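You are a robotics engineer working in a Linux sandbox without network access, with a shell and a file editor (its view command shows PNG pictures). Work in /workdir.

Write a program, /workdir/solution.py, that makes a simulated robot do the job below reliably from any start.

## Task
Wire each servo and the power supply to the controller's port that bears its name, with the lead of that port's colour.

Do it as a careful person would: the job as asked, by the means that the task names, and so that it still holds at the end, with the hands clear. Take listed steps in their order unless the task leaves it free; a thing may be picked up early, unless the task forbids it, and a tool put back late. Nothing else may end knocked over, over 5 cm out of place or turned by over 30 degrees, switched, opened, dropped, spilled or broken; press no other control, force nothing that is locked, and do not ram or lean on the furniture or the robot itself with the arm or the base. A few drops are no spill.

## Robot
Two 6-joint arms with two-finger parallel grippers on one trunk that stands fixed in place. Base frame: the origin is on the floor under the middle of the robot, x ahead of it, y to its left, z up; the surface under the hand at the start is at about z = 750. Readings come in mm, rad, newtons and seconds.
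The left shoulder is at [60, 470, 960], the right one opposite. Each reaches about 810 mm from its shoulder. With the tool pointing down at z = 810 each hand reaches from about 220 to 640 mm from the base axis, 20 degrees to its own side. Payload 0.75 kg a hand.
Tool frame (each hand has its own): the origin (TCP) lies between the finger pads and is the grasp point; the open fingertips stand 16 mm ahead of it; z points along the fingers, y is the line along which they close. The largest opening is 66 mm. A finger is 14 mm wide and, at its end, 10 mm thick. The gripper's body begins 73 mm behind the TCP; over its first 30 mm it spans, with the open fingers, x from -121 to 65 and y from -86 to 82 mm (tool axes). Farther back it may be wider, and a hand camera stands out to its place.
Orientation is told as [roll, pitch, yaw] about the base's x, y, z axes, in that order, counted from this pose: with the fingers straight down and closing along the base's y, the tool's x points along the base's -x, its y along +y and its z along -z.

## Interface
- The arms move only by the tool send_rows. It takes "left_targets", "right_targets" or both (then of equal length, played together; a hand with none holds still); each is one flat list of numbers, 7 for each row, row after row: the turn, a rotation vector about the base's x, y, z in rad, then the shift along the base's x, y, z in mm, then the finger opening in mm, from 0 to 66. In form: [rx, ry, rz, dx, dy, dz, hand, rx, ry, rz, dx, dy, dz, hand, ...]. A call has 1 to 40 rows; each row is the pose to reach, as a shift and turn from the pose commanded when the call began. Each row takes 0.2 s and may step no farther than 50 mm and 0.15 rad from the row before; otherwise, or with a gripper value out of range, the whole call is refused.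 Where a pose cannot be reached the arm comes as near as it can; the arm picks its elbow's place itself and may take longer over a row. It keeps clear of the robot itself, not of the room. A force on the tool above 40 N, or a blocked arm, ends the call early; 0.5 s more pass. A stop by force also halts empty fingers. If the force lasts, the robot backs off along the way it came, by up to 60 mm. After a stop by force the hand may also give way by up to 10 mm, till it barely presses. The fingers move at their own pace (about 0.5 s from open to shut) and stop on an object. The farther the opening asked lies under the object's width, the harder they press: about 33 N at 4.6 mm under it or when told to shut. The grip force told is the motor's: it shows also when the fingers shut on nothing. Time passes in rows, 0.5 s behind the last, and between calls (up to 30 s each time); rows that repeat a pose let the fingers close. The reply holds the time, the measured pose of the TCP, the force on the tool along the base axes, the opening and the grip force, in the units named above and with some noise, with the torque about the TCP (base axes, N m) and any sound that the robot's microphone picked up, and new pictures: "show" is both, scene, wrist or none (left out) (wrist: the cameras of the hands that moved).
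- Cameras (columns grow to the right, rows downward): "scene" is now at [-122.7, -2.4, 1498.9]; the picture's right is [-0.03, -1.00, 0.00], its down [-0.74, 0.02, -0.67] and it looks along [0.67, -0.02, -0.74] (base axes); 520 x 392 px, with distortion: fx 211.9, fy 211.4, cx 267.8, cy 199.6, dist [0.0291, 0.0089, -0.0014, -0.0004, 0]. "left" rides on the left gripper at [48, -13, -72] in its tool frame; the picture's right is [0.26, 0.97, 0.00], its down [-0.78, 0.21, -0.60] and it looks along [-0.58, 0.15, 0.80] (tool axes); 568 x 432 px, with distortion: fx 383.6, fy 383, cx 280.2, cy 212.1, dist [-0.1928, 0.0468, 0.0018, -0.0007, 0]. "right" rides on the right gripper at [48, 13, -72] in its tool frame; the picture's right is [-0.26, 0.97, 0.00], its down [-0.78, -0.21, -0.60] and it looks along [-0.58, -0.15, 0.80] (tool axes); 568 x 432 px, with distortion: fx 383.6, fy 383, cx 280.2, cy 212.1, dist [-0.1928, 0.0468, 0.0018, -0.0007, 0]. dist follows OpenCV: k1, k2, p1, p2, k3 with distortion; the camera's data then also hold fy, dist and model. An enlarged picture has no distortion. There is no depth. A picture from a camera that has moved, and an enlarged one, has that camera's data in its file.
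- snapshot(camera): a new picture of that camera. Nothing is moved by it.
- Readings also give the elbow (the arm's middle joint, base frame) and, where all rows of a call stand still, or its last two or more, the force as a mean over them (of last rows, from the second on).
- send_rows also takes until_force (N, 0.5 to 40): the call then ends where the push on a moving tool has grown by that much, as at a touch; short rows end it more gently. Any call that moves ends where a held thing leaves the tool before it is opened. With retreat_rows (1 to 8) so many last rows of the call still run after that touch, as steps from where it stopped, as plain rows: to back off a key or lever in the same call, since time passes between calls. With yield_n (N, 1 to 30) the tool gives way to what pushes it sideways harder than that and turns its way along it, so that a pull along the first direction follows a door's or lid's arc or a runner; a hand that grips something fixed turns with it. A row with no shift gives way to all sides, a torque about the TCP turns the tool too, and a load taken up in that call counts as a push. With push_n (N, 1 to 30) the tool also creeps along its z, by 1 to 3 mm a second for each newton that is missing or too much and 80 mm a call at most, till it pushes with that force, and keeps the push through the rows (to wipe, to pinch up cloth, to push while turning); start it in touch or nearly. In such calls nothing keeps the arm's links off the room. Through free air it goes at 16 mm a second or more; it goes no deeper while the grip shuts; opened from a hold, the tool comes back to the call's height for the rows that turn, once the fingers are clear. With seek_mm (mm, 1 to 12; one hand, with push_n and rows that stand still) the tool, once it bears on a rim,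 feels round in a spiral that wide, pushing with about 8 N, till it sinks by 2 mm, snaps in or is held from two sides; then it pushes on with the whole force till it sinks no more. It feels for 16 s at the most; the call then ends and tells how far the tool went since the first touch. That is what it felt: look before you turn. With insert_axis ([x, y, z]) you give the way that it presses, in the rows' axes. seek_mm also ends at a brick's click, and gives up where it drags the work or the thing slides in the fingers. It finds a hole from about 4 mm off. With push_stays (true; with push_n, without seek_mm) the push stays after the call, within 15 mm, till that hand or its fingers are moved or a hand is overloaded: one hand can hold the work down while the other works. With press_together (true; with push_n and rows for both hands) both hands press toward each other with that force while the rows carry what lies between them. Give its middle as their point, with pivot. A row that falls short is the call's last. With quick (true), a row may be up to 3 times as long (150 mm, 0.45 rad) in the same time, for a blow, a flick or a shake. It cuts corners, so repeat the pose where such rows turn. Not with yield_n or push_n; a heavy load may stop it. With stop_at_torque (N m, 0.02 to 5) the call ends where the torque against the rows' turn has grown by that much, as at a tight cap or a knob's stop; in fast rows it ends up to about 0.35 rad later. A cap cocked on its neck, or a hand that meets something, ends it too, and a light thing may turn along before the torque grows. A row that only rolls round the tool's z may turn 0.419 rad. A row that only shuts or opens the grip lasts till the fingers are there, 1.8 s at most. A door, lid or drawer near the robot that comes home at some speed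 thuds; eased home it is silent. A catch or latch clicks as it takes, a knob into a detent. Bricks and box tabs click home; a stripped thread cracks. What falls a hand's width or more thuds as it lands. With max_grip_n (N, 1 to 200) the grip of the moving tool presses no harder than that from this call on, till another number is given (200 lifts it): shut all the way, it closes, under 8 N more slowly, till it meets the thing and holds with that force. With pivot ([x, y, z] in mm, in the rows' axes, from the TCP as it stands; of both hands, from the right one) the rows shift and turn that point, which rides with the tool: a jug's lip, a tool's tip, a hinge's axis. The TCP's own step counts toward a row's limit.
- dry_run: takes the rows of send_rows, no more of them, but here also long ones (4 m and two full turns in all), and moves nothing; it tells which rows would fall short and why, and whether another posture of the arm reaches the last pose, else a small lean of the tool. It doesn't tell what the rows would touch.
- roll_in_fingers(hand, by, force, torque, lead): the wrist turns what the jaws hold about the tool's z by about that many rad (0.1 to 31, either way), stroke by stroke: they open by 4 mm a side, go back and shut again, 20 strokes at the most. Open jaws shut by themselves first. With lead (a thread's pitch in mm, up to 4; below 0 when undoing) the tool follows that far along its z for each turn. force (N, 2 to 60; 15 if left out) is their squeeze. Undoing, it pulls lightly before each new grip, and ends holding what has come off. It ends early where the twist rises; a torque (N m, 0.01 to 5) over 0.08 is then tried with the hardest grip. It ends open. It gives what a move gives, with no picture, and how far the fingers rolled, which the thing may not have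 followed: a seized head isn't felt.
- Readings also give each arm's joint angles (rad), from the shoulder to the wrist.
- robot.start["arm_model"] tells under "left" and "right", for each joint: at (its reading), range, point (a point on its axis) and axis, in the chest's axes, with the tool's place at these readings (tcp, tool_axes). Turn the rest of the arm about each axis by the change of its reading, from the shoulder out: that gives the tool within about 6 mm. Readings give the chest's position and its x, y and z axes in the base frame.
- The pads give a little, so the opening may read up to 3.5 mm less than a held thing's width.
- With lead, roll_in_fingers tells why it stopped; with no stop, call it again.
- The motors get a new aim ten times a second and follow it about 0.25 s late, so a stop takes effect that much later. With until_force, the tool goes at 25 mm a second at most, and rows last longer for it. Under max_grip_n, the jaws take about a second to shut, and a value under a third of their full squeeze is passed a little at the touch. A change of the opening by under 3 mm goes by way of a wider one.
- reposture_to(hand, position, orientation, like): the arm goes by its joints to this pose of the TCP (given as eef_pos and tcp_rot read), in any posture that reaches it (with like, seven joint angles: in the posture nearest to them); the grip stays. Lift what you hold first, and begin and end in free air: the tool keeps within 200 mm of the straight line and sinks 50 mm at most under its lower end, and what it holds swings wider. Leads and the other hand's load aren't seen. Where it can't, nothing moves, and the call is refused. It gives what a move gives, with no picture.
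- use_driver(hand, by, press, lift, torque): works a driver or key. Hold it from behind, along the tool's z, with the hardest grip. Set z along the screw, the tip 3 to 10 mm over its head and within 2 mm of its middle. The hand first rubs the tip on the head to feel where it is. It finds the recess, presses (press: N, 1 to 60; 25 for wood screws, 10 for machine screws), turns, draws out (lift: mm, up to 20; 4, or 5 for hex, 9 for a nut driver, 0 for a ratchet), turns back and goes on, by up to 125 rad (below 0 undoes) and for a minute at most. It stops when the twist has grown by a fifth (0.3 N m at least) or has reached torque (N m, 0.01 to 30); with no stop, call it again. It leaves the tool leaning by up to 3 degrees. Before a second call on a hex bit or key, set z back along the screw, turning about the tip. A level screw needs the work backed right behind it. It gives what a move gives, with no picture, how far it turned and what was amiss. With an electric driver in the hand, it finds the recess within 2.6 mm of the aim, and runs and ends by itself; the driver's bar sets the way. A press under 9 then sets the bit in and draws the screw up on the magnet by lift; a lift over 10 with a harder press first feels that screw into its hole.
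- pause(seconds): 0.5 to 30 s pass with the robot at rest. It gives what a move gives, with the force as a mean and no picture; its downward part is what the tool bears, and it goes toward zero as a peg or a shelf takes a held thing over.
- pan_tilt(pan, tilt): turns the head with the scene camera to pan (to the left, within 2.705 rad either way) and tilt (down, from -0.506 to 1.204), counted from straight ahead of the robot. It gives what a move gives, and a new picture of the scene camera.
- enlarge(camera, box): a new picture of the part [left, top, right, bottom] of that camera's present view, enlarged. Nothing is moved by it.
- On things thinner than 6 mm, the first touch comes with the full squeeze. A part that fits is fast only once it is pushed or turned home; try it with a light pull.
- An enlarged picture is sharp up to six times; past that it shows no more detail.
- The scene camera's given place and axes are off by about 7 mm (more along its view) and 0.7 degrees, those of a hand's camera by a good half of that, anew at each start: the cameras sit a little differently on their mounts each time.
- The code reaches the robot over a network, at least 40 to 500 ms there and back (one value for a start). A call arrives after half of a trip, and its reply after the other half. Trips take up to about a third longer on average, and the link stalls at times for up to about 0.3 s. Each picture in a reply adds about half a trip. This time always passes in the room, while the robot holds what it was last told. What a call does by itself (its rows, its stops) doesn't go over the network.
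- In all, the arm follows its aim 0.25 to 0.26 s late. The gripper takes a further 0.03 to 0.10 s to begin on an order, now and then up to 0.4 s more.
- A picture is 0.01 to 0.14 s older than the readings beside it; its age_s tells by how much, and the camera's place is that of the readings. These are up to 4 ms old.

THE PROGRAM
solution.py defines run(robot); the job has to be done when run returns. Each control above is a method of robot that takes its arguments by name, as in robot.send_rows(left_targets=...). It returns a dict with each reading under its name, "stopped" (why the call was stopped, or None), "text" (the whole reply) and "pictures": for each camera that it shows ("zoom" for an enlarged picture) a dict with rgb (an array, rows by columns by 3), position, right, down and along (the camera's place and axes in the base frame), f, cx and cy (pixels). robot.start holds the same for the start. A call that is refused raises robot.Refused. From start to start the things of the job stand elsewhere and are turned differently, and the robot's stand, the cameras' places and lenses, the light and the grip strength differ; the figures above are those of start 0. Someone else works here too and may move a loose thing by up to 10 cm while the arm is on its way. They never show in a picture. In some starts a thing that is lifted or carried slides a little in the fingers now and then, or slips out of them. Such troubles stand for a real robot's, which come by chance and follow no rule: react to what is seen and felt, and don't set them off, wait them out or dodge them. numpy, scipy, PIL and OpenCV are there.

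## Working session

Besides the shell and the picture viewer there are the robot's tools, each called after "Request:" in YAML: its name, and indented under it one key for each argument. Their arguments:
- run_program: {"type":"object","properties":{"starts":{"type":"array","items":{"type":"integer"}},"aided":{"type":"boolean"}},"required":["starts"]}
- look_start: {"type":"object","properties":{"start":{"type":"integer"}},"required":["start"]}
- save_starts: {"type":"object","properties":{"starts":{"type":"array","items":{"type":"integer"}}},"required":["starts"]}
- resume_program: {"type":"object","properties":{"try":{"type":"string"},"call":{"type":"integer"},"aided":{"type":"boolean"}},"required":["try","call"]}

Start 0 reads:
clock: 0.0
left_eef_pos: [319.2, 150.5, 1032.8]
left_tcp_rot: [0.01, 0.01, -0.003]
left_wrist_force: [0.0, -1.0, -0.8]
left_ft_torque: [-0.02, 0.01, 0.01]
left_grip_width: 66.0
left_grasp_force: 0.1
left_joint angles: [0.888, 0.188, 0.0, 1.419, 0.002, 1.55, 0.885]
left_elbow: [130.4, 382.2, 1243.5]
right_eef_pos: [318.5, -152.2, 1057.9]
right_tcp_rot: [-0.012, 0.007, 0.006]
right_wrist_force: [-0.2, -1.0, -0.6]
right_ft_torque: [0.01, 0.01, -0.03]
right_grip_width: 66.0
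right_grasp_force: 0.0
right_joint angles: [0.888, 0.182, 0.0, 1.346, -0.002, 1.63, 0.883]
right_elbow: [132.2, -382.4, 1240.6]
chest position: [0.1, -0.1, 960.0]
chest axes: [[1.0, 0.0, 0.0], [0.0, 1.0, 0.0], [0.0, 0.0, 1.0]]
head pan, tilt: [-0.028, 0.838]
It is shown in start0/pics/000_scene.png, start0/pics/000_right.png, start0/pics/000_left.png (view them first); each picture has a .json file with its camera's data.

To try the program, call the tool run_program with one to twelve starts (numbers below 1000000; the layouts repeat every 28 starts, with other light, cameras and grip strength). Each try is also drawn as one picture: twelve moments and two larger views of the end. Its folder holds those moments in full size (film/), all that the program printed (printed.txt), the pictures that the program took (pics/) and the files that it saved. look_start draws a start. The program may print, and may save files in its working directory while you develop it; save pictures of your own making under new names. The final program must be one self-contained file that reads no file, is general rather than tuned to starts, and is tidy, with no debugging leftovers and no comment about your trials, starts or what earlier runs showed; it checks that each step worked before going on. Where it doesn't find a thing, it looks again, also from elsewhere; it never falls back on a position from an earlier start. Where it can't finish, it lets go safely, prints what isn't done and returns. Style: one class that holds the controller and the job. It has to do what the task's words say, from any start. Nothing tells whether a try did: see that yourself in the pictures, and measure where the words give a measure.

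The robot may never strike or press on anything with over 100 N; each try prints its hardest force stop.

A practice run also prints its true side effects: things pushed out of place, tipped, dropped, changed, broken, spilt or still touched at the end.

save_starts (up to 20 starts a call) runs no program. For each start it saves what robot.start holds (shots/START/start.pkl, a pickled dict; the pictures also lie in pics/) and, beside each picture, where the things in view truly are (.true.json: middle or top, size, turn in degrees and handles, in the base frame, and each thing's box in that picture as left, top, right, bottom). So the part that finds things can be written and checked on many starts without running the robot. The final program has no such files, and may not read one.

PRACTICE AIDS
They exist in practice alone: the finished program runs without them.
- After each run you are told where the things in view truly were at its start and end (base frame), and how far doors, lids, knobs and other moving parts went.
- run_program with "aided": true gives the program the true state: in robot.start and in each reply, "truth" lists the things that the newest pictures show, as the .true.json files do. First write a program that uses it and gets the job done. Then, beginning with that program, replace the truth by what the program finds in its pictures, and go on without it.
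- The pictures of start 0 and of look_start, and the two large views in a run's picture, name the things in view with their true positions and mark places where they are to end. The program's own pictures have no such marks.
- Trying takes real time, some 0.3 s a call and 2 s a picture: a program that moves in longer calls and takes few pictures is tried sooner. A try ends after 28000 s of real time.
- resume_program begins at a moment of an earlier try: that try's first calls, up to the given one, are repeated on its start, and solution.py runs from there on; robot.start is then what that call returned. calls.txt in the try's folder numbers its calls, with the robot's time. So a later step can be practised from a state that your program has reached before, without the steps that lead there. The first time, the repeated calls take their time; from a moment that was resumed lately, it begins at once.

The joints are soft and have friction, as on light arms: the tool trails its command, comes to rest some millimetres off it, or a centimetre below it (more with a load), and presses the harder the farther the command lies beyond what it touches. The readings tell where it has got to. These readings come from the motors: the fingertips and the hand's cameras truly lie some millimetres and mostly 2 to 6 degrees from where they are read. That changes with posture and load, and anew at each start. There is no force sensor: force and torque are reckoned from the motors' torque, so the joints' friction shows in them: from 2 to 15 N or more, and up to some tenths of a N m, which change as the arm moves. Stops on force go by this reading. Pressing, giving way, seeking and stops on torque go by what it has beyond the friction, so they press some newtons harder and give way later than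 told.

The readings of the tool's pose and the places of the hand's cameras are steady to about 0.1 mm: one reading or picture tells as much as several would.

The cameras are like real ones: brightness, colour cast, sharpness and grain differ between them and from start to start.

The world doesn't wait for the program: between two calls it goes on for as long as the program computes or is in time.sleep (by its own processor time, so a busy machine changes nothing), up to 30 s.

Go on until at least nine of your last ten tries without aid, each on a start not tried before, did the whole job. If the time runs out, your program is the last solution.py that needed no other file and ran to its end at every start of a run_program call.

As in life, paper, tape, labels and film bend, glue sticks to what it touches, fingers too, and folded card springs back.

```bash
cd /workdir; ls -laR . | head -50; cat start0/pics/*.json; nproc; free -g; python3 -c "import cv2, scipy, numpy; print(cv2.__version__, scipy.__version__, numpy.__version__)"
```

```text
.:
total 16
drwxr-xr-x  4 agent agent 4096 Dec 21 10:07 .
drwxr-xr-x 22 root  root  4096 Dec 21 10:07 ..
drwxr-xr-x  2 agent agent 4096 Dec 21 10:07 pics
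drwxr-xr-x  3 agent agent 4096 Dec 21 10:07 start0

./pics:
total 8
drwxr-xr-x 2 agent agent 4096 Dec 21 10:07 .
drwxr-xr-x 4 agent agent 4096 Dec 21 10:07 ..

./start0:
total 12
drwxr-xr-x 3 agent agent 4096 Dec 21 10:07 .
drwxr-xr-x 4 agent agent 4096 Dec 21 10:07 ..
drwxr-xr-x 2 agent agent 4096 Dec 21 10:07 pics

./start0/pics:
total 924
drwxr-xr-x 2 agent agent   4096 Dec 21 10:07 .
drwxr-xr-x 3 agent agent   4096 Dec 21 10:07 ..
-rw-r--r-- 1 agent agent    274 Jan  1  1970 000_left.json
-rw-r--r-- 1 agent agent 316584 Jan  1  1970 000_left.png
-rw-r--r-- 1 agent agent    275 Jan  1  1970 000_right.json
-rw-r--r-- 1 agent agent 319786 Jan  1  1970 000_right.png
-rw-r--r-- 1 agent agent    275 Jan  1  1970 000_scene.json
-rw-r--r-- 1 agent agent 281795 Jan  1  1970 000_scene.png
{"position": [270.2, 136.5, 1106.1], "right": [-0.2533, 0.9674, 0.0127], "down": [0.7826, 0.1971, 0.5905], "along": [0.5687, 0.1595, -0.807], "f": 383.6, "cx": 280.2, "cy": 212.1, "fy": 383.0, "dist": [-0.1928, 0.0468, 0.0018, -0.0007, 0], "model": "radial", "age_s": 0.024}{"position": [270.7, -139.2, 1130.8], "right": [0.2508, 0.968, -0.0142], "down": [0.7816, -0.1938, 0.593], "along": [0.5713, -0.1599, -0.805], "f": 383.6, "cx": 280.2, "cy": 212.1, "fy": 383.0, "dist": [-0.1928, 0.0468, 0.0018, -0.0007, 0], "model": "radial", "age_s": 0.044}{"position": [-122.7, -2.4, 1498.9], "right": [-0.028, -0.9996, 0.0], "down": [-0.7424, 0.0208, -0.6696], "along": [0.6694, -0.0188, -0.7427], "f": 211.9, "cx": 267.8, "cy": 199.6, "fy": 211.4, "dist": [0.0291, 0.0089, -0.0014, -0.0004, 0], "model": "radial", "age_s": 0.043}2
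               total        used        free      shared  buff/cache   available
Mem:               3           0           3           0           0           3
Swap:              0           0           0
4.12.0 1.16.1 2.3.5
```

View /workdir/start0/pics/000_scene.png

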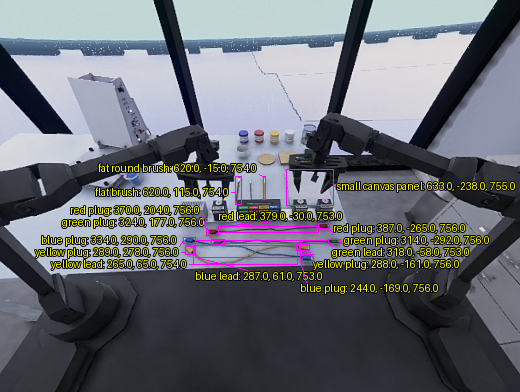

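View /workdir/start0/pics/000_right.png

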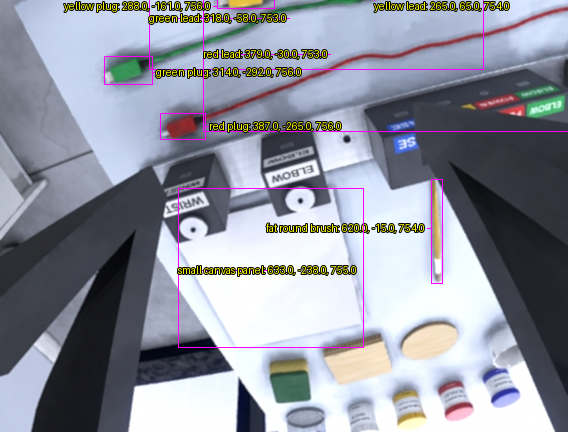

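View /workdir/start0/pics/000_left.png

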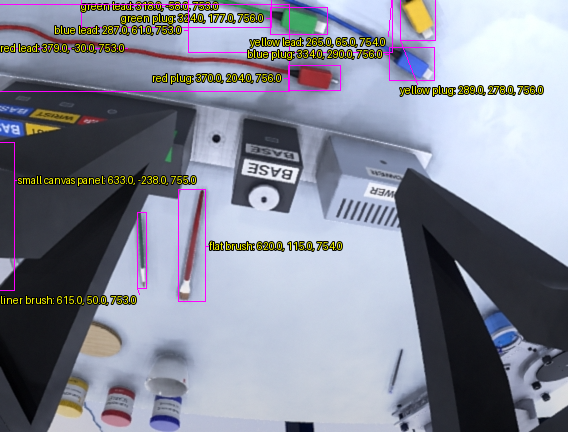

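Request:
save_starts:
  starts: [0,1,2,3,4,5,6,7,8,9,10,11,12,13,14,15,16,17,18,19]

```text
shots/0: start.pkl, pics/000_scene.true.json, pics/000_right.true.json, pics/000_left.true.json
shots/1: start.pkl, pics/000_scene.true.json, pics/000_right.true.json, pics/000_left.true.json
shots/2: start.pkl, pics/000_scene.true.json, pics/000_right.true.json, pics/000_left.true.json
shots/3: start.pkl, pics/000_scene.true.json, pics/000_right.true.json, pics/000_left.true.json
shots/4: start.pkl, pics/000_scene.true.json, pics/000_right.true.json, pics/000_left.true.json
shots/5: start.pkl, pics/000_scene.true.json, pics/000_right.true.json, pics/000_left.true.json
shots/6: start.pkl, pics/000_scene.true.json, pics/000_right.true.json, pics/000_left.true.json
shots/7: start.pkl, pics/000_scene.true.json, pics/000_right.true.json, pics/000_left.true.json
shots/8: start.pkl, pics/000_scene.true.json, pics/000_right.true.json, pics/000_left.true.json
shots/9: start.pkl, pics/000_scene.true.json, pics/000_right.true.json, pics/000_left.true.json
shots/10: start.pkl, pics/000_scene.true.json, pics/000_right.true.json, pics/000_left.true.json
shots/11: start.pkl, pics/000_scene.true.json, pics/000_right.true.json, pics/000_left.true.json
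shots/12: start.pkl, pics/000_scene.true.json, pics/000_right.true.json, pics/000_left.true.json
shots/13: start.pkl, pics/000_scene.true.json, pics/000_right.true.json, pics/000_left.true.json
shots/14: start.pkl, pics/000_scene.true.json, pics/000_right.true.json, pics/000_left.true.json
shots/15: start.pkl, pics/000_scene.true.json, pics/000_right.true.json, pics/000_left.true.json
shots/16: start.pkl, pics/000_scene.true.json, pics/000_right.true.json, pics/000_left.true.json
shots/17: start.pkl, pics/000_scene.true.json, pics/000_right.true.json, pics/000_left.true.json
shots/18: start.pkl, pics/000_scene.true.json, pics/000_right.true.json, pics/000_left.true.json
shots/19: start.pkl, pics/000_scene.true.json, pics/000_right.true.json, pics/000_left.true.json
```

Request:
look_start:
  start: 1

```text
clock: 0.0
left_eef_pos: [300.4, 187.4, 1115.1]
left_tcp_rot: [0.01, 0.009, -0.002]
left_wrist_force: [-0.1, 0.7, -0.8]
left_ft_torque: [0.02, -0.01, 0.04]
left_grip_width: 65.6
left_grasp_force: 0.0
left_joint angles: [0.866, 0.068, 0.0, 1.302, 0.0, 1.785, 0.864]
left_elbow: [111.3, 407.2, 1255.1]
right_eef_pos: [337.4, -102.6, 1033.4]
right_tcp_rot: [-0.012, 0.009, 0.005]
right_wrist_force: [-0.1, -0.2, -0.5]
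right_ft_torque: [0.03, -0.01, 0.03]
right_grip_width: 66.0
right_grasp_force: 0.1
right_joint angles: [0.925, 0.37, 0.0, 1.152, 0.0, 1.635, 0.918]
right_elbow: [158.9, -336.9, 1216.1]
chest position: [-0.1, 0.0, 960.1]
chest axes: [[1.0, 0.0, 0.0], [0.0, 1.0, 0.0], [0.0, 0.0, 1.0]]
head pan, tilt: [0.094, 0.974]
pictures: runs/002_start1/pics/000_scene.png, runs/002_start1/pics/000_right.png, runs/002_start1/pics/000_left.png
```

```bash
cd /workdir; cat shots/0/pics/000_scene.true.json; echo; cat shots/0/pics/000_right.true.json; echo; cat shots/0/pics/000_left.true.json; echo; python3 -c "
import pickle
d=pickle.load(open('shots/0/start.pkl','rb'))
for k,v in d.items():
    if k=='pictures':
        for c,p in v.items():
            print(c,{a:(b if a!='rgb' else b.shape) for a,b in p.items()})
    else: print(k, ':', v)
"; pip list 2>/dev/null; which gcc g++ cc
```

```text
{"time_s": 0.0, "things": [{"name": "green lead", "centre": [318.0, -58.0, 753.0], "corners": [[323.0, 154.0, 756.0], [323.0, 154.0, 756.0], [314.0, -270.0, 756.0], [314.0, -270.0, 756.0]], "top_z": 757.0, "box": [224, 240, 328, 243]}, {"name": "green plug", "centre": [324.0, 177.0, 756.0], "size": [16.0, 13.0, 49.0], "yaw": -1.0, "tilt": 90, "foot_top_z": [750.0, 763.0], "box": [211, 239, 224, 244]}, {"name": "green plug", "centre": [314.0, -292.0, 756.0], "size": [16.0, 13.0, 49.0], "yaw": 179.0, "tilt": 90, "foot_top_z": [750.0, 763.0], "box": [328, 239, 340, 243]}, {"name": "red lead", "centre": [379.0, -30.0, 753.0], "corners": [[386.0, -242.0, 756.0], [371.0, 181.0, 756.0], [371.0, 181.0, 756.0], [386.0, -242.0, 756.0]], "top_z": 757.0, "box": [218, 226, 318, 232]}, {"name": "red plug", "centre": [370.0, 204.0, 756.0], "size": [16.0, 13.0, 50.0], "yaw": 2.0, "tilt": 90, "foot_top_z": [750.0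, 763.0], "box": [206, 229, 218, 235]}, {"name": "red plug", "centre": [387.0, -265.0, 756.0], "size": [16.0, 13.0, 50.0], "yaw": -178.0, "tilt": 90, "foot_top_z": [750.0, 763.0], "box": [318, 223, 329, 228]}, {"name": "yellow lead", "centre": [265.0, 65.0, 754.0], "corners": [[292.0, -139.0, 756.0], [275.0, 261.0, 756.0], [275.0, 261.0, 756.0], [292.0, -139.0, 756.0]], "top_z": 757.0, "box": [193, 245, 297, 264]}, {"name": "yellow plug", "centre": [289.0, 278.0, 756.0], "size": [16.0, 13.0, 49.0], "yaw": -41.0, "tilt": 90, "foot_top_z": [750.0, 763.0], "box": [185, 246, 194, 254]}, {"name": "yellow plug", "centre": [288.0, -161.0, 756.0], "size": [16.0, 13.0, 49.0], "yaw": 168.0, "tilt": 90, "foot_top_z": [750.0, 763.0], "box": [296, 244, 309, 250]}, {"name": "blue lead", "centre": [287.0, 61.0, 753.0], "corners": [[328.0, 268.0, 756.0], [328.0, 268.0, 756.0], [248.0, -147.0, 756.0], [248.0, -147.0, 756.0]], "top_z": 757.0, "box": [195, 240, 300, 257]}, {"name": "blue plug", "centre": [334.0, 290.0, 756.0], "size": [16.0, 13.0, 49.0], "yaw": -14.0, "tilt": 90, "foot_top_z": [750.0, 763.0], "box": [183, 237, 195, 243]}, {"name": "blue plug", "centre": [244.0, -169.0, 756.0], "size": [16.0, 13.0, 49.0], "yaw": 170.0, "tilt": 90, "foot_top_z": [750.0, 763.0], "box": [300, 254, 313, 261]}, {"name": "flat brush", "centre": [620.0, 115.0, 754.0], "size": [195.0, 14.0, 9.0], "yaw": -2.0, "tilt": 1, "foot_top_z": [747.0, 761.0], "box": [235, 176, 241, 204]}, {"name": "liner brush", "centre": [615.0, 50.0, 753.0], "size": [180.0, 6.0, 6.0], "yaw": 3.0, "tilt": 1, "foot_top_z": [748.0, 757.0]}, {"name": "fat round brush", "centre": [620.0, -15.0, 754.0], "size": [190.0, 9.0, 9.0], "yaw": -1.0, "tilt": 1, "foot_top_z": [748.0, 760.0], "box": [263, 176, 265, 199]}, {"name": "small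 canvas panel", "centre": [633.0, -238.0, 755.0], "size": [203.0, 254.0, 4.0], "yaw": -92.0, "tilt": 0, "foot_top_z": [754.0, 757.0], "box": [286, 169, 333, 205]}]}
{"time_s": 0.0, "things": [{"name": "green lead", "centre": [318.0, -58.0, 753.0], "corners": [[323.0, 154.0, 756.0], [323.0, 154.0, 756.0], [314.0, -270.0, 756.0], [314.0, -270.0, 756.0]], "top_z": 757.0, "box": [149, -27, 483, 69]}, {"name": "green plug", "centre": [324.0, 177.0, 756.0], "size": [16.0, 13.0, 49.0], "yaw": -1.0, "tilt": 90, "foot_top_z": [750.0, 763.0]}, {"name": "green plug", "centre": [314.0, -292.0, 756.0], "size": [16.0, 13.0, 49.0], "yaw": 179.0, "tilt": 90, "foot_top_z": [750.0, 763.0], "box": [104, 56, 152, 84]}, {"name": "red lead", "centre": [379.0, -30.0, 753.0], "corners": [[386.0, -242.0, 756.0], [371.0, 181.0, 756.0], [371.0, 181.0, 756.0], [386.0, -242.0, 756.0]], "top_z": 757.0, "box": [203, -17, 582, 131]}, {"name": "red plug", "centre": [370.0, 204.0, 756.0], "size": [16.0, 13.0, 50.0], "yaw": 2.0, "tilt": 90, "foot_top_z": [750.0, 763.0]}, {"name": "red plug", "centre": [387.0, -265.0, 756.0], "size": [16.0, 13.0, 50.0], "yaw": -178.0, "tilt": 90, "foot_top_z": [750.0, 763.0], "box": [160, 113, 205, 139]}, {"name": "yellow lead", "centre": [265.0, 65.0, 754.0], "corners": [[292.0, -139.0, 756.0], [275.0, 261.0, 756.0], [275.0, 261.0, 756.0], [292.0, -139.0, 756.0]], "top_z": 757.0, "box": [273, -32, 370, -2]}, {"name": "yellow plug", "centre": [289.0, 278.0, 756.0], "size": [16.0, 13.0, 49.0], "yaw": -41.0, "tilt": 90, "foot_top_z": [750.0, 763.0]}, {"name": "yellow plug", "centre": [288.0, -161.0, 756.0], "size": [16.0, 13.0, 49.0], "yaw": 168.0, "tilt": 90, "foot_top_z": [750.0, 763.0], "box": [217, -14, 274, 8]}, {"name": "blue lead", "centre": [287.0, 61.0, 753.0], "corners":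 [[328.0, 268.0, 756.0], [328.0, 268.0, 756.0], [248.0, -147.0, 756.0], [248.0, -147.0, 756.0]], "top_z": 757.0}, {"name": "blue plug", "centre": [334.0, 290.0, 756.0], "size": [16.0, 13.0, 49.0], "yaw": -14.0, "tilt": 90, "foot_top_z": [750.0, 763.0]}, {"name": "blue plug", "centre": [244.0, -169.0, 756.0], "size": [16.0, 13.0, 49.0], "yaw": 170.0, "tilt": 90, "foot_top_z": [750.0, 763.0]}, {"name": "flat brush", "centre": [620.0, 115.0, 754.0], "size": [195.0, 14.0, 9.0], "yaw": -2.0, "tilt": 1, "foot_top_z": [747.0, 761.0]}, {"name": "liner brush", "centre": [615.0, 50.0, 753.0], "size": [180.0, 6.0, 6.0], "yaw": 3.0, "tilt": 1, "foot_top_z": [748.0, 757.0]}, {"name": "fat round brush", "centre": [620.0, -15.0, 754.0], "size": [190.0, 9.0, 9.0], "yaw": -1.0, "tilt": 1, "foot_top_z": [748.0, 760.0], "box": [431, 179, 442, 283]}, {"name": "small canvas panel", "centre": [633.0, -238.0, 755.0], "size": [203.0, 254.0, 4.0], "yaw": -92.0, "tilt": 0, "foot_top_z": [754.0, 757.0], "box": [178, 188, 363, 347]}]}
{"time_s": 0.0, "things": [{"name": "green lead", "centre": [318.0, -58.0, 753.0], "corners": [[323.0, 154.0, 756.0], [323.0, 154.0, 756.0], [314.0, -270.0, 756.0], [314.0, -270.0, 756.0]], "top_z": 757.0, "box": [81, -32, 271, 27]}, {"name": "green plug", "centre": [324.0, 177.0, 756.0], "size": [16.0, 13.0, 49.0], "yaw": -1.0, "tilt": 90, "foot_top_z": [750.0, 763.0], "box": [270, 7, 327, 34]}, {"name": "green plug", "centre": [314.0, -292.0, 756.0], "size": [16.0, 13.0, 49.0], "yaw": 179.0, "tilt": 90, "foot_top_z": [750.0, 763.0]}, {"name": "red lead", "centre": [379.0, -30.0, 753.0], "corners": [[386.0, -242.0, 756.0], [371.0, 181.0, 756.0], [371.0, 181.0, 756.0], [386.0, -242.0, 756.0]], "top_z": 757.0, "box": [-20, 4, 289, 91]}, {"name": "red plug", "centre": [370.0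, 204.0, 756.0], "size": [16.0, 13.0, 50.0], "yaw": 2.0, "tilt": 90, "foot_top_z": [750.0, 763.0], "box": [288, 65, 340, 90]}, {"name": "red plug", "centre": [387.0, -265.0, 756.0], "size": [16.0, 13.0, 50.0], "yaw": -178.0, "tilt": 90, "foot_top_z": [750.0, 763.0]}, {"name": "yellow lead", "centre": [265.0, 65.0, 754.0], "corners": [[292.0, -139.0, 756.0], [275.0, 261.0, 756.0], [275.0, 261.0, 756.0], [292.0, -139.0, 756.0]], "top_z": 757.0, "box": [392, -28, 407, -9]}, {"name": "yellow plug", "centre": [289.0, 278.0, 756.0], "size": [16.0, 13.0, 49.0], "yaw": -41.0, "tilt": 90, "foot_top_z": [750.0, 763.0], "box": [400, -12, 435, 40]}, {"name": "yellow plug", "centre": [288.0, -161.0, 756.0], "size": [16.0, 13.0, 49.0], "yaw": 168.0, "tilt": 90, "foot_top_z": [750.0, 763.0]}, {"name": "blue lead", "centre": [287.0, 61.0, 753.0], "corners": [[328.0, 268.0, 756.0], [328.0, 268.0, 756.0], [248.0, -147.0, 756.0], [248.0, -147.0, 756.0]], "top_z": 757.0, "box": [188, -30, 392, 52]}, {"name": "blue plug", "centre": [334.0, 290.0, 756.0], "size": [16.0, 13.0, 49.0], "yaw": -14.0, "tilt": 90, "foot_top_z": [750.0, 763.0], "box": [389, 47, 434, 80]}, {"name": "blue plug", "centre": [244.0, -169.0, 756.0], "size": [16.0, 13.0, 49.0], "yaw": 170.0, "tilt": 90, "foot_top_z": [750.0, 763.0]}, {"name": "flat brush", "centre": [620.0, 115.0, 754.0], "size": [195.0, 14.0, 9.0], "yaw": -2.0, "tilt": 1, "foot_top_z": [747.0, 761.0], "box": [178, 189, 205, 301]}, {"name": "liner brush", "centre": [615.0, 50.0, 753.0], "size": [180.0, 6.0, 6.0], "yaw": 3.0, "tilt": 1, "foot_top_z": [748.0, 757.0], "box": [137, 212, 146, 288]}, {"name": "fat round brush", "centre": [620.0, -15.0, 754.0], "size": [190.0, 9.0, 9.0], "yaw": -1.0, "tilt": 1, "foot_top_z": [748.0, 760.0]}, {"name": "small canvas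 panel", "centre": [633.0, -238.0, 755.0], "size": [203.0, 254.0, 4.0], "yaw": -92.0, "tilt": 0, "foot_top_z": [754.0, 757.0], "box": [-24, 142, 14, 290]}]}
stopped : None
text : clock: 0.0
left_eef_pos: [319.2, 150.5, 1032.8]
left_tcp_rot: [0.01, 0.01, -0.003]
left_wrist_force: [0.0, -1.0, -0.8]
left_ft_torque: [-0.02, 0.01, 0.01]
left_grip_width: 66.0
left_grasp_force: 0.1
left_joint angles: [0.888, 0.188, 0.0, 1.419, 0.002, 1.55, 0.885]
left_elbow: [130.4, 382.2, 1243.5]
right_eef_pos: [318.5, -152.2, 1057.9]
right_tcp_rot: [-0.012, 0.007, 0.006]
right_wrist_force: [-0.2, -1.0, -0.6]
right_ft_torque: [0.01, 0.01, -0.03]
right_grip_width: 66.0
right_grasp_force: 0.0
right_joint angles: [0.888, 0.182, 0.0, 1.346, -0.002, 1.63, 0.883]
right_elbow: [132.2, -382.4, 1240.6]
chest position: [0.1, -0.1, 960.0]
chest axes: [[1.0, 0.0, 0.0], [0.0, 1.0, 0.0], [0.0, 0.0, 1.0]]
head pan, tilt: [-0.028, 0.838]
clock : 0.0
left_eef_pos : [319.2, 150.5, 1032.8]
left_tcp_rot : [0.01, 0.01, -0.003]
left_wrist_force : [0.0, -1.0, -0.8]
left_ft_torque : [-0.02, 0.01, 0.01]
left_grip_width : 66.0
left_grasp_force : 0.1
left_joint angles : [0.888, 0.188, 0.0, 1.419, 0.002, 1.55, 0.885]
left_elbow : [130.4, 382.2, 1243.5]
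right_eef_pos : [318.5, -152.2, 1057.9]
right_tcp_rot : [-0.012, 0.007, 0.006]
right_wrist_force : [-0.2, -1.0, -0.6]
right_ft_torque : [0.01, 0.01, -0.03]
right_grip_width : 66.0
right_grasp_force : 0.0
right_joint angles : [0.888, 0.182, 0.0, 1.346, -0.002, 1.63, 0.883]
right_elbow : [132.2, -382.4, 1240.6]
chest position : [0.1, -0.1, 960.0]
chest axes : [[1.0, 0.0, 0.0], [0.0, 1.0, 0.0], [0.0, 0.0, 1.0]]
head pan, tilt : [-0.028, 0.838]
scene {'position': array([-122.7,   -2.4, 1498.9]), 'right': array([-0.028 , -0.9996,  0.    ]), 'down': array([-0.7424,  0.0208, -0.6696]), 'along': array([ 0.6694, -0.0188, -0.7427]), 'f': 211.9, 'cx': 267.8, 'cy': 199.6, 'fy': 211.4, 'dist': array([ 0.0291,  0.0089, -0.0014, -0.0004,  0.    ]), 'model': 'radial', 'age_s': 0.043, 'rgb': (392, 520, 3)}
right {'position': array([ 270.7, -139.2, 1130.8]), 'right': array([ 0.2508,  0.968 , -0.0142]), 'down': array([ 0.7816, -0.1938,  0.593 ]), 'along': array([ 0.5713, -0.1599, -0.805 ]), 'f': 383.6, 'cx': 280.2, 'cy': 212.1, 'fy': 383.0, 'dist': array([-0.1928,  0.0468,  0.0018, -0.0007,  0.    ]), 'model': 'radial', 'age_s': 0.044, 'rgb': (432, 568, 3)}
left {'position': array([ 270.2,  136.5, 1106.1]), 'right': array([-0.2533,  0.9674,  0.0127]), 'down': array([0.7826, 0.1971, 0.5905]), 'along': array([ 0.5687,  0.1595, -0.807 ]), 'f': 383.6, 'cx': 280.2, 'cy': 212.1, 'fy': 383.0, 'dist': array([-0.1928,  0.0468,  0.0018, -0.0007,  0.    ]), 'model': 'radial', 'age_s': 0.024, 'rgb': (432, 568, 3)}
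arm_model : {'left': {'at': [0.88837, 0.18832, 0.0, 1.41948, 0.0014, 1.54915, 0.88471], 'range': [[-3.05433, 3.05433], [-1.81514, 1.22173], [0.0, 0.0], [0.03491, 3.10669], [-3.05433, 3.05433], [-1.8326, 2.19911], [-3.05433, 3.05433]], 'point': [[60.0, 470.0, -48.0], [60.0, 470.0, 0.0], [60.0, 470.0, 0.0], [132.3, 381.0, 283.6], [258.3, 225.9, 276.2], [321.4, 148.3, 272.5], [320.2, 149.5, 167.7]], 'axis': [[0.0, 0.0, -1.0], [0.7761, 0.6306, 0.0], [0.0, 0.0, 0.0], [0.7761, 0.6306, 0.0], [-0.6302, 0.7756, 0.037], [0.7761, 0.6307, -0.0014], [0.0108, -0.011, 0.9999]], 'slides': [False, False, False, False, False, False, False], 'tcp': [319.3, 150.5, 72.7], 'tool_axes': [[-0.9999, 0.0029, 0.01], [0.003, 0.9999, 0.0109], [-0.01, 0.011, -0.9999]]}, 'right': {'at': [0.88855, 0.18117, 0.0, 1.34513, -0.00087, 1.62944, 0.88279], 'range': [[-3.05433, 3.05433], [-1.81514, 1.22173], [0.0, 0.0], [0.03491, 3.10669], [-3.05433, 3.05433], [-1.8326, 2.19911], [-3.05433, 3.05433]], 'point': [[60.0, -470.0, -48.1], [60.0, -470.0, 0.0], [60.0, -470.0, 0.0], [131.0, -382.6, 284.4], [257.0, -227.5, 293.3], [320.0, -150.0, 297.7], [319.1, -151.2, 193.0]], 'axis': [[0.0, 0.0, 1.0], [-0.7761, 0.6306, 0.0], [0.0, 0.0, 0.0], [-0.7761, 0.6306, 0.0], [0.6299, 0.7754, 0.0444], [-0.7761, 0.6306, -0.0009], [-0.0083, -0.0117, -0.9999]], 'slides': [False, False, False, False, False, False, False], 'tcp': [318.4, -152.3, 98.0], 'tool_axes': [[-1.0, -0.0049, 0.0075], [-0.005, 0.9999, -0.0116], [-0.0075, -0.0116, -0.9999]]}}which: no gcc in (/usr/local/sbin:/usr/local/bin:/usr/sbin:/usr/bin:/sbin:/bin)
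which: no g++ in (/usr/local/sbin:/usr/local/bin:/usr/sbin:/usr/bin:/sbin:/bin)
which: no cc in (/usr/local/sbin:/usr/local/bin:/usr/sbin:/usr/bin:/sbin:/bin)
```

```bash
cd /workdir; mkdir -p tools view; cat > tools/montage.py <<'E'
import sys, cv2, numpy as np
def montage(files, out, cols=3, scale=1.0, crop=None, label=True):
    ims=[]
    for f in files:
        im=cv2.imread(f) if isinstance(f,str) else f
        if crop: im=im[crop[1]:crop[3],crop[0]:crop[2]]
        if scale!=1: im=cv2.resize(im,None,fx=scale,fy=scale,interpolation=cv2.INTER_CUBIC if scale>1 else cv2.INTER_AREA)
        im=im.copy()
        if label and isinstance(f,str): cv2.putText(im,f[-28:],(3,12),0,0.4,(0,255,255),1)
        ims.append(im)
    h=max(i.shape[0] for i in ims); w=max(i.shape[1] for i in ims)
    rows=(len(ims)+cols-1)//cols
    M=np.zeros((rows*h,cols*w,3),np.uint8)
    for k,i in enumerate(ims):
        M[(k//cols)*h:(k//cols)*h+i.shape[0],(k%cols)*w:(k%cols)*w+i.shape[1]]=i
    cv2.imwrite(out,M)
if __name__=='__main__':
    montage(sys.argv[4:],sys.argv[1],int(sys.argv[2]),float(sys.argv[3]))
E
ls shots/0/pics; python3 tools/montage.py view/m.png 3 1 $(for i in 0 1 2 3 4 5 6 7 8; do echo shots/$i/pics/000_scene.png; done); python3 tools/montage.py view/m2.png 4 0.8 $(for i in 1 2 3 4 5 6; do echo shots/$i/pics/000_right.png shots/$i/pics/000_left.png; done)
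```

```text
000_left.json
000_left.png
000_left.true.json
000_right.json
000_right.png
000_right.true.json
000_scene.json
000_scene.png
000_scene.true.json
```

View /workdir/view/m.png

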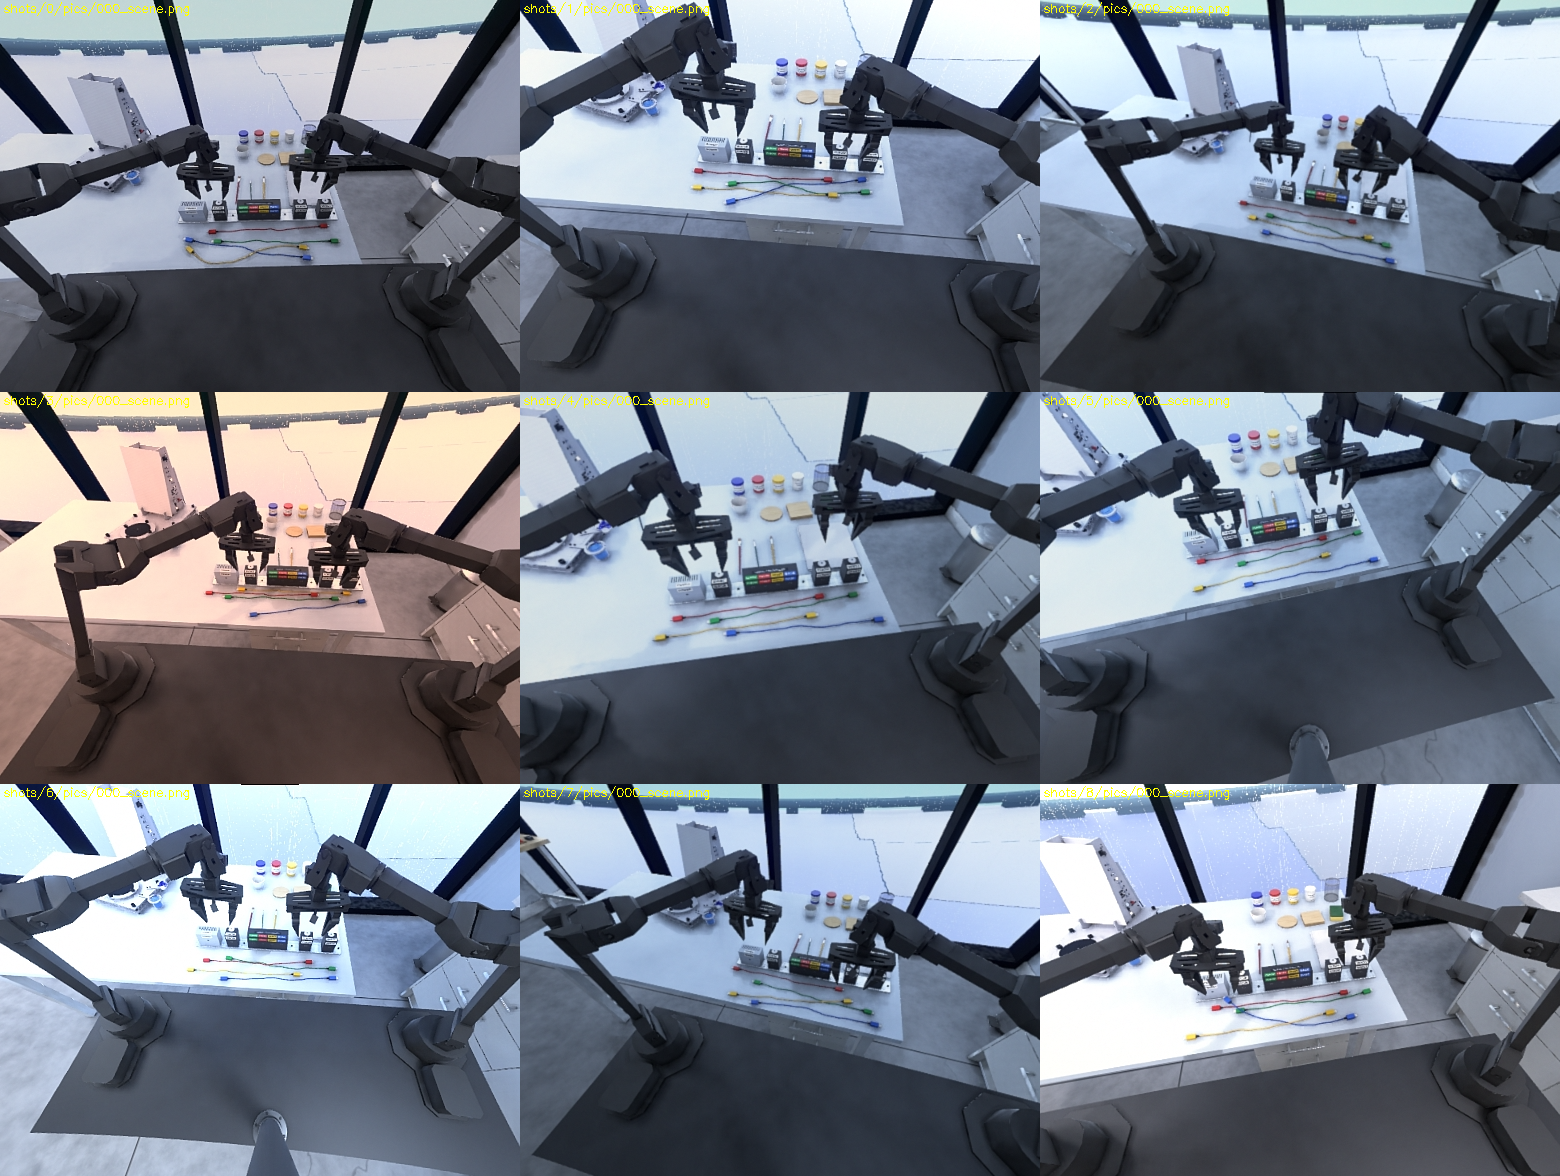

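View /workdir/view/m2.png

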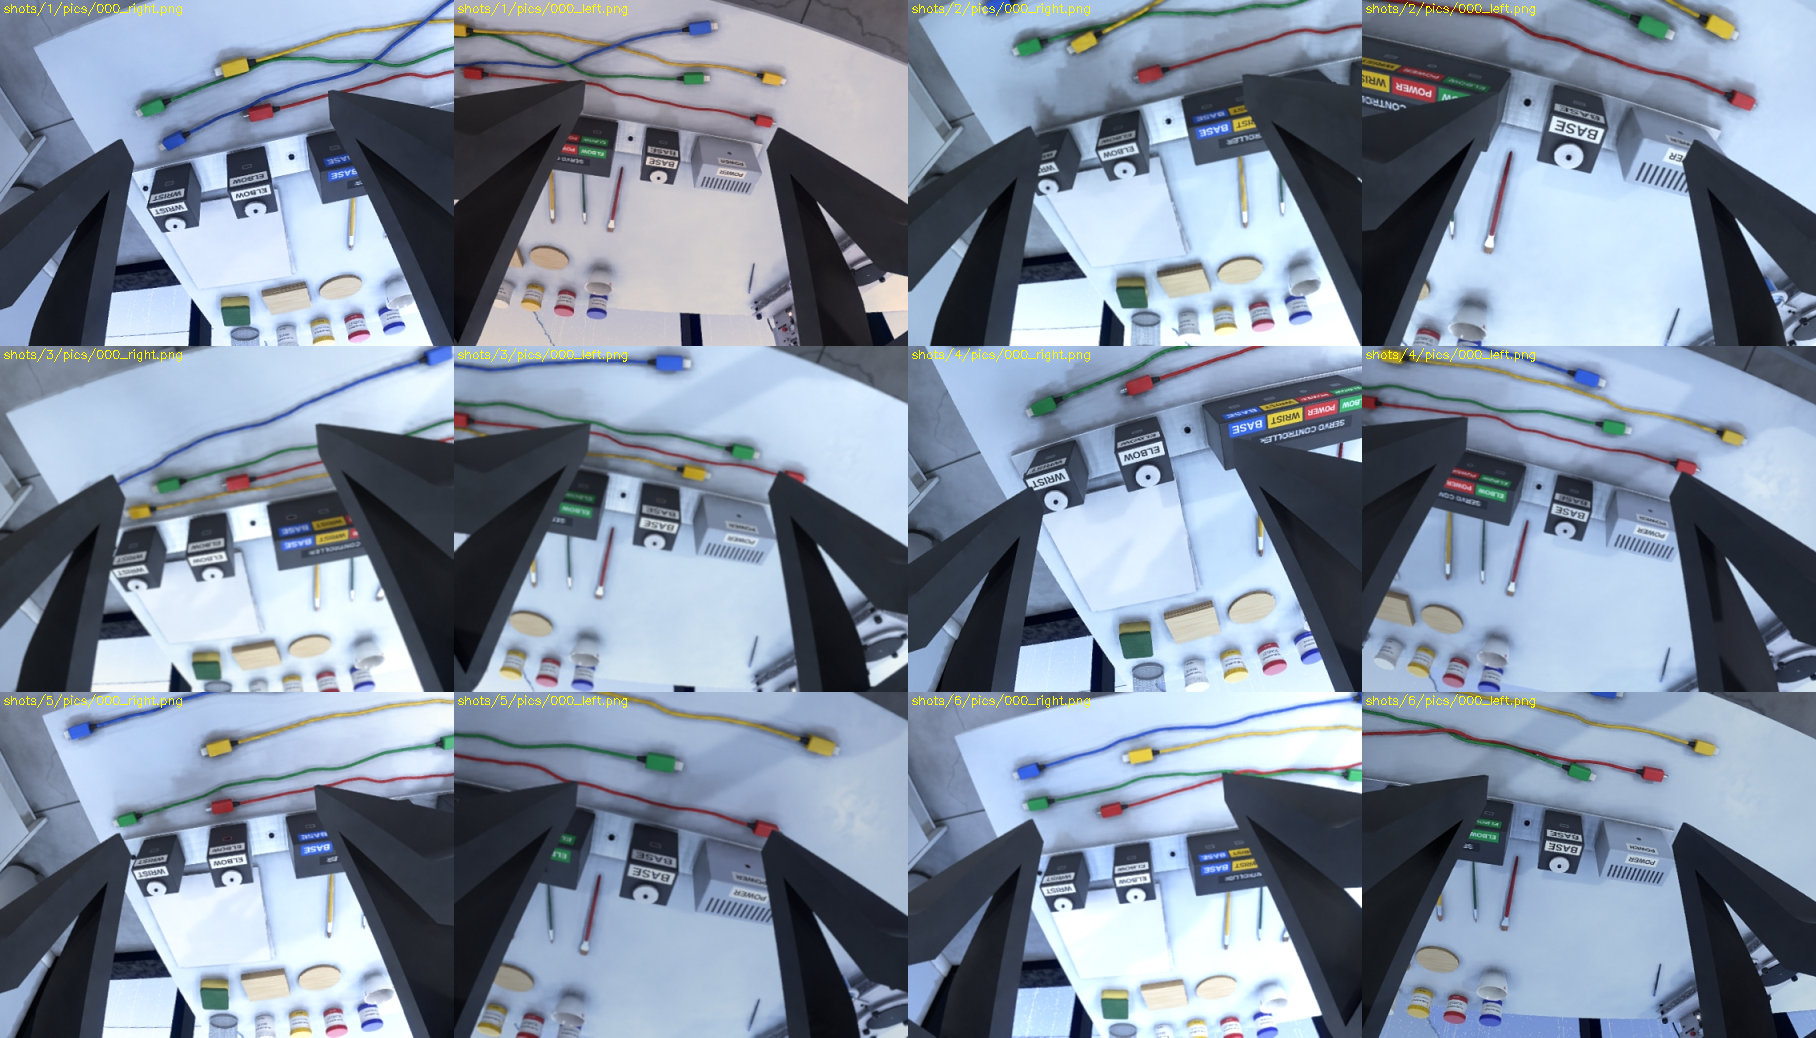

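Request:
save_starts:
  starts: [20,21,22,23,24,25,26,27,28,29,30,31,56,57,100,1001]

```text
shots/20: start.pkl, pics/000_scene.true.json, pics/000_right.true.json, pics/000_left.true.json
shots/21: start.pkl, pics/000_scene.true.json, pics/000_right.true.json, pics/000_left.true.json
shots/22: start.pkl, pics/000_scene.true.json, pics/000_right.true.json, pics/000_left.true.json
shots/23: start.pkl, pics/000_scene.true.json, pics/000_right.true.json, pics/000_left.true.json
shots/24: start.pkl, pics/000_scene.true.json, pics/000_right.true.json, pics/000_left.true.json
shots/25: start.pkl, pics/000_scene.true.json, pics/000_right.true.json, pics/000_left.true.json
shots/26: start.pkl, pics/000_scene.true.json, pics/000_right.true.json, pics/000_left.true.json
shots/27: start.pkl, pics/000_scene.true.json, pics/000_right.true.json, pics/000_left.true.json
shots/28: start.pkl, pics/000_scene.true.json, pics/000_right.true.json, pics/000_left.true.json
shots/29: start.pkl, pics/000_scene.true.json, pics/000_right.true.json, pics/000_left.true.json
shots/30: start.pkl, pics/000_scene.true.json, pics/000_right.true.json, pics/000_left.true.json
shots/31: start.pkl, pics/000_scene.true.json, pics/000_right.true.json, pics/000_left.true.json
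shots/56: start.pkl, pics/000_scene.true.json, pics/000_right.true.json, pics/000_left.true.json
shots/57: start.pkl, pics/000_scene.true.json, pics/000_right.true.json, pics/000_left.true.json
shots/100: start.pkl, pics/000_scene.true.json, pics/000_right.true.json, pics/000_left.true.json
shots/1001: start.pkl, pics/000_scene.true.json, pics/000_right.true.json, pics/000_left.true.json
```

```bash
cd /workdir; python3 - <<'E'
import json,glob,pickle
import numpy as np
for s in list(range(32))+[56,57,100,1001]:
    try: t=json.load(open(f'shots/{s}/pics/000_scene.true.json'))['things']
    except: continue
    d=pickle.load(open(f'shots/{s}/start.pkl','rb'))
    print(s, ' '.join(f"{x['name'][0]}({x['centre'][0]:.0f},{x['centre'][1]:.0f},{x['centre'][2]:.0f};{x['yaw']:.0f})" for x in t if 'plug' in x['name']), [ (x['centre'][:2],x['yaw']) for x in t if 'canvas' in x['name']], round(d['pictures']['scene']['f']), round(d['pictures']['left']['f']), d['chest position'])
print(set(x['name'] for f in glob.glob('shots/*/pics/*.true.json') for x in json.load(open(f))['things']))
E
```

```text
0 g(324,177,756;-1) g(314,-292,756;179) r(370,204,756;2) r(387,-265,756;-178) y(289,278,756;-41) y(288,-161,756;168) b(334,290,756;-14) b(244,-169,756;170) [([633.0, -238.0], -92.0)] 212 384 [0.1, -0.1, 960.0]
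1 g(426,251,756;14) g(430,-210,756;-174) r(474,386,756;0) r(475,-83,756;-180) y(399,368,756;1) y(407,-100,756;-179) b(351,241,756;21) b(485,-203,756;-166) [] 265 384 [-0.1, 0.0, 960.1]
2 g(337,275,756;-4) g(301,-192,756;178) r(376,408,756;1) r(381,-61,756;-179) y(312,341,756;-4) y(318,-125,757;-170) b(258,264,756;-2) b(241,-205,756;178) [] 216 384 [-0.1, -0.1, 960.0]
3 g(447,217,756;2) g(464,-251,756;-178) r(466,307,756;2) r(481,-162,756;-180) y(494,163,756;0) y(497,-306,756;178) b(360,95,756;12) b(456,-364,756;-168) [] 211 384 [-0.2, -0.1, 960.1]
4 g(336,154,756;5) g(373,-314,756;-175) r(360,270,756;3) r(383,-199,756;-177) y(298,314,756;2) y(311,-155,756;-178) b(283,102,756;-2) b(265,-367,756;178) [([633.0, -288.0], -92.0), ([635.0, -285.0], -88.0)] 263 384 [-0.1, -0.2, 960.2]
5 g(396,108,756;5) g(436,-359,756;-175) r(441,253,756;0) r(444,-217,756;-180) y(326,265,756;4) y(360,-203,756;-176) b(301,94,756;-1) b(296,-375,756;179) [] 230 384 [-0.1, -0.1, 959.9]
6 g(409,232,757;-9) g(383,-235,756;179) r(388,334,756;4) r(413,-134,756;-175) y(331,390,756;1) y(341,-79,756;-179) b(297,235,756;5) b(334,-232,756;-175) [] 197 384 [-0.0, -0.1, 959.9]
7 g(434,320,756;-4) g(401,-148,756;176) r(488,442,756;0) r(486,-27,756;180) y(349,395,756;8) y(430,-67,757;-165) b(331,292,756;11) b(350,-174,756;179) [] 220 384 [0.0, 0.3, 959.8]
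8 g(450,144,756;1) g(455,-324,756;-171) r(477,230,756;-2) r(466,-240,756;180) y(371,301,756;0) y(385,-167,756;-177) b(502,189,762;-51) b(355,-233,756;-173) [] 255 384 [0.1, -0.1, 960.2]
9 g(423,307,756;9) g(492,-156,756;-180) r(492,403,756;-3) r(466,-66,757;169) y(408,488,756;-1) y(408,19,756;-180) b(359,259,756;5) b(403,-208,756;-175) [] 258 384 [-0.0, 0.0, 960.0]
10 g(435,185,756;25) g(418,-255,756;-166) r(480,263,756;-1) r(469,-206,756;179) y(400,184,756;7) y(463,-281,756;-175) b(341,244,756;0) b(340,-225,756;180) [([733.0, -238.0], -92.0), ([735.0, -235.0], -88.0)] 240 384 [-0.2, 0.0, 960.0]
11 g(388,329,756;2) g(402,-140,756;-178) r(413,427,756;-1) r(422,-42,756;-176) y(312,404,756;0) y(333,-65,756;-179) b(345,290,756;-6) b(353,-179,756;-179) [([683.0, -138.0], -92.0), ([685.0, -135.0], -88.0)] 222 384 [0.1, 0.0, 960.0]
12 g(447,65,756;1) g(438,-404,756;179) r(477,244,756;1) r(487,-225,756;-179) y(422,171,756;-7) y(473,-291,756;-180) b(356,109,756;0) b(357,-360,756;-180) [] 207 384 [-0.1, -0.0, 960.1]
13 g(386,142,756;1) g(397,-326,756;-179) r(428,334,756;-2) r(408,-135,756;178) y(317,290,756;4) y(343,-178,756;-177) b(314,174,756;-1) b(295,-295,756;178) [([683.0, -238.0], -92.0)] 232 384 [0.1, 0.1, 960.0]
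14 g(344,242,756;5) g(368,-226,756;-179) r(362,402,756;11) r(331,-61,757;164) y(341,319,756;-8) y(357,-148,756;-178) b(321,394,756;-6) b(273,-72,756;174) [([633.0, -138.0], -92.0), ([635.0, -135.0], -88.0)] 192 384 [-0.1, 0.1, 959.9]
15 g(423,175,756;6) g(473,-285,756;-164) r(443,295,756;5) r(420,-171,757;168) y(391,359,756;0) y(391,-110,756;180) b(377,173,756;-4) b(349,-295,756;176) [] 237 384 [0.1, -0.1, 960.0]
16 g(355,254,756;1) g(363,-215,756;-179) r(390,438,756;0) r(393,-31,756;-180) y(260,455,756;5) y(298,-13,756;-175) b(239,314,756;5) b(280,-153,756;-175) [] 256 384 [-0.1, -0.0, 959.9]
17 g(348,151,757;15) g(390,-314,756;-178) r(436,185,756;-1) r(426,-284,756;179) y(444,324,756;-12) y(363,-128,756;-171) b(301,87,756;5) b(344,-381,756;-175) [([683.0, -288.0], -92.0), ([685.0, -285.0], -88.0)] 215 384 [-0.2, -0.2, 960.0]
18 g(327,251,756;2) g(344,-218,756;-178) r(366,393,756;3) r(392,-76,756;-177) y(324,430,756;-6) y(275,-36,756;175) b(274,255,756;-1) b(268,-214,756;179) [([633.0, -188.0], -92.0), ([635.0, -185.0], -88.0)] 203 384 [-0.1, 0.0, 960.1]
19 g(387,216,756;0) g(353,-248,756;178) r(393,321,756;4) r(429,-147,756;-176) y(319,301,756;11) y(371,-162,757;-164) b(284,173,756;26) b(413,-274,756;-177) [] 203 384 [-0.0, 0.1, 960.0]
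20 g(405,248,756;-6) g(360,-218,756;174) r(423,403,756;0) r(422,-66,756;180) y(343,417,756;0) y(340,-52,756;180) b(315,242,756;0) b(318,-227,756;-180) [] 213 384 [-0.0, -0.0, 960.1]
21 g(448,117,756;-6) g(398,-350,756;174) r(495,199,756;3) r(482,-268,756;179) y(473,283,756;1) y(543,-165,765;-144) b(380,224,756;3) b(338,-236,756;156) [] 232 384 [0.1, 0.0, 960.1]
22 g(346,274,756;5) g(391,-192,756;-173) r(383,339,756;-2) r(347,-127,757;160) y(307,439,756;-1) y(299,-30,756;179) b(269,335,756;0) b(267,-134,756;180) [([633.0, -188.0], -92.0), ([635.0, -185.0], -88.0)] 196 384 [0.2, -0.1, 960.0]
23 g(402,284,757;16) g(479,-177,756;-173) r(467,425,756;2) r(483,-45,756;-178) y(375,387,756;-4) y(340,-80,756;176) b(429,366,756;-7) b(397,-102,756;177) [] 192 384 [0.0, 0.0, 959.9]
24 g(418,218,756;-2) g(404,-251,756;178) r(477,221,756;1) r(482,-248,756;-179) y(383,345,756;-1) y(378,-124,756;179) b(346,222,756;2) b(359,-247,756;-178) [] 213 384 [-0.0, 0.2, 960.2]
25 g(378,231,757;-22) g(306,-230,756;175) r(337,339,756;1) r(372,-129,756;-176) y(332,429,756;-7) y(273,-36,756;173) b(249,255,756;0) b(247,-214,756;180) [([633.0, -188.0], -92.0), ([635.0, -185.0], -88.0)] 238 384 [0.0, 0.1, 960.0]
26 g(420,334,756;0) g(423,-135,756;-180) r(460,433,756;1) r(464,-37,756;-179) y(340,433,756;-1) y(402,-29,756;175) b(372,327,756;-1) b(361,-141,756;178) [] 215 384 [-0.0, -0.1, 960.1]
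27 g(380,154,756;5) g(421,-314,756;-175) r(388,271,756;5) r(432,-197,756;-175) y(333,343,756;1) y(340,-126,756;-179) b(295,166,756;4) b(331,-302,756;-176) [] 213 384 [0.1, -0.2, 960.0]
28 g(324,177,756;-1) g(314,-292,756;179) r(370,204,756;2) r(387,-265,756;-178) y(289,278,756;-41) y(288,-161,756;168) b(334,290,756;-14) b(244,-169,756;170) [([633.0, -238.0], -92.0)] 268 384 [-0.2, 0.1, 960.0]
29 g(427,251,756;14) g(430,-211,756;-174) r(474,386,756;0) r(475,-84,756;-180) y(399,368,756;1) y(407,-100,756;-179) b(351,241,756;21) b(485,-203,756;-166) [] 221 384 [0.1, -0.0, 959.9]
30 g(337,275,756;-4) g(301,-192,756;178) r(376,408,756;1) r(381,-61,756;-179) y(312,341,756;-4) y(318,-125,757;-170) b(258,264,756;-2) b(241,-205,756;178) [([633.0, -188.0], -92.0), ([635.0, -185.0], -88.0)] 217 384 [0.1, 0.0, 960.2]
31 g(447,217,756;2) g(464,-251,756;-178) r(466,307,756;2) r(481,-162,756;-180) y(494,163,756;0) y(497,-306,756;178) b(360,95,756;12) b(456,-364,756;-168) [] 200 384 [-0.1, -0.3, 960.1]
56 g(324,176,756;-1) g(313,-292,756;179) r(370,204,756;2) r(387,-265,756;-178) y(289,278,756;-41) y(288,-161,756;168) b(334,290,756;-14) b(244,-169,756;170) [([633.0, -238.0], -92.0), ([635.0, -235.0], -88.0)] 230 384 [0.0, -0.1, 960.0]
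57 g(427,251,756;14) g(430,-211,756;-174) r(474,386,756;0) r(475,-84,756;-180) y(399,368,756;1) y(407,-100,756;-179) b(351,241,756;21) b(485,-203,756;-166) [] 207 384 [0.1, 0.1, 959.8]
100 g(355,254,756;1) g(363,-215,756;-179) r(390,438,756;0) r(393,-31,756;-180) y(260,455,756;5) y(298,-13,756;-175) b(239,314,756;5) b(280,-153,756;-175) [] 192 384 [-0.2, 0.2, 960.2]
1001 g(448,117,756;-6) g(398,-350,756;174) r(495,199,756;3) r(482,-268,756;179) y(473,283,756;1) y(543,-165,765;-144) b(380,224,756;3) b(338,-236,756;156) [] 267 384 [-0.0, 0.0, 960.0]
{'blue lead', 'green plug', 'green lead', 'small canvas panel', 'flat brush', 'red plug', 'yellow plug', 'fat round brush', 'liner brush', 'red lead', 'blue plug', 'yellow lead'}
```

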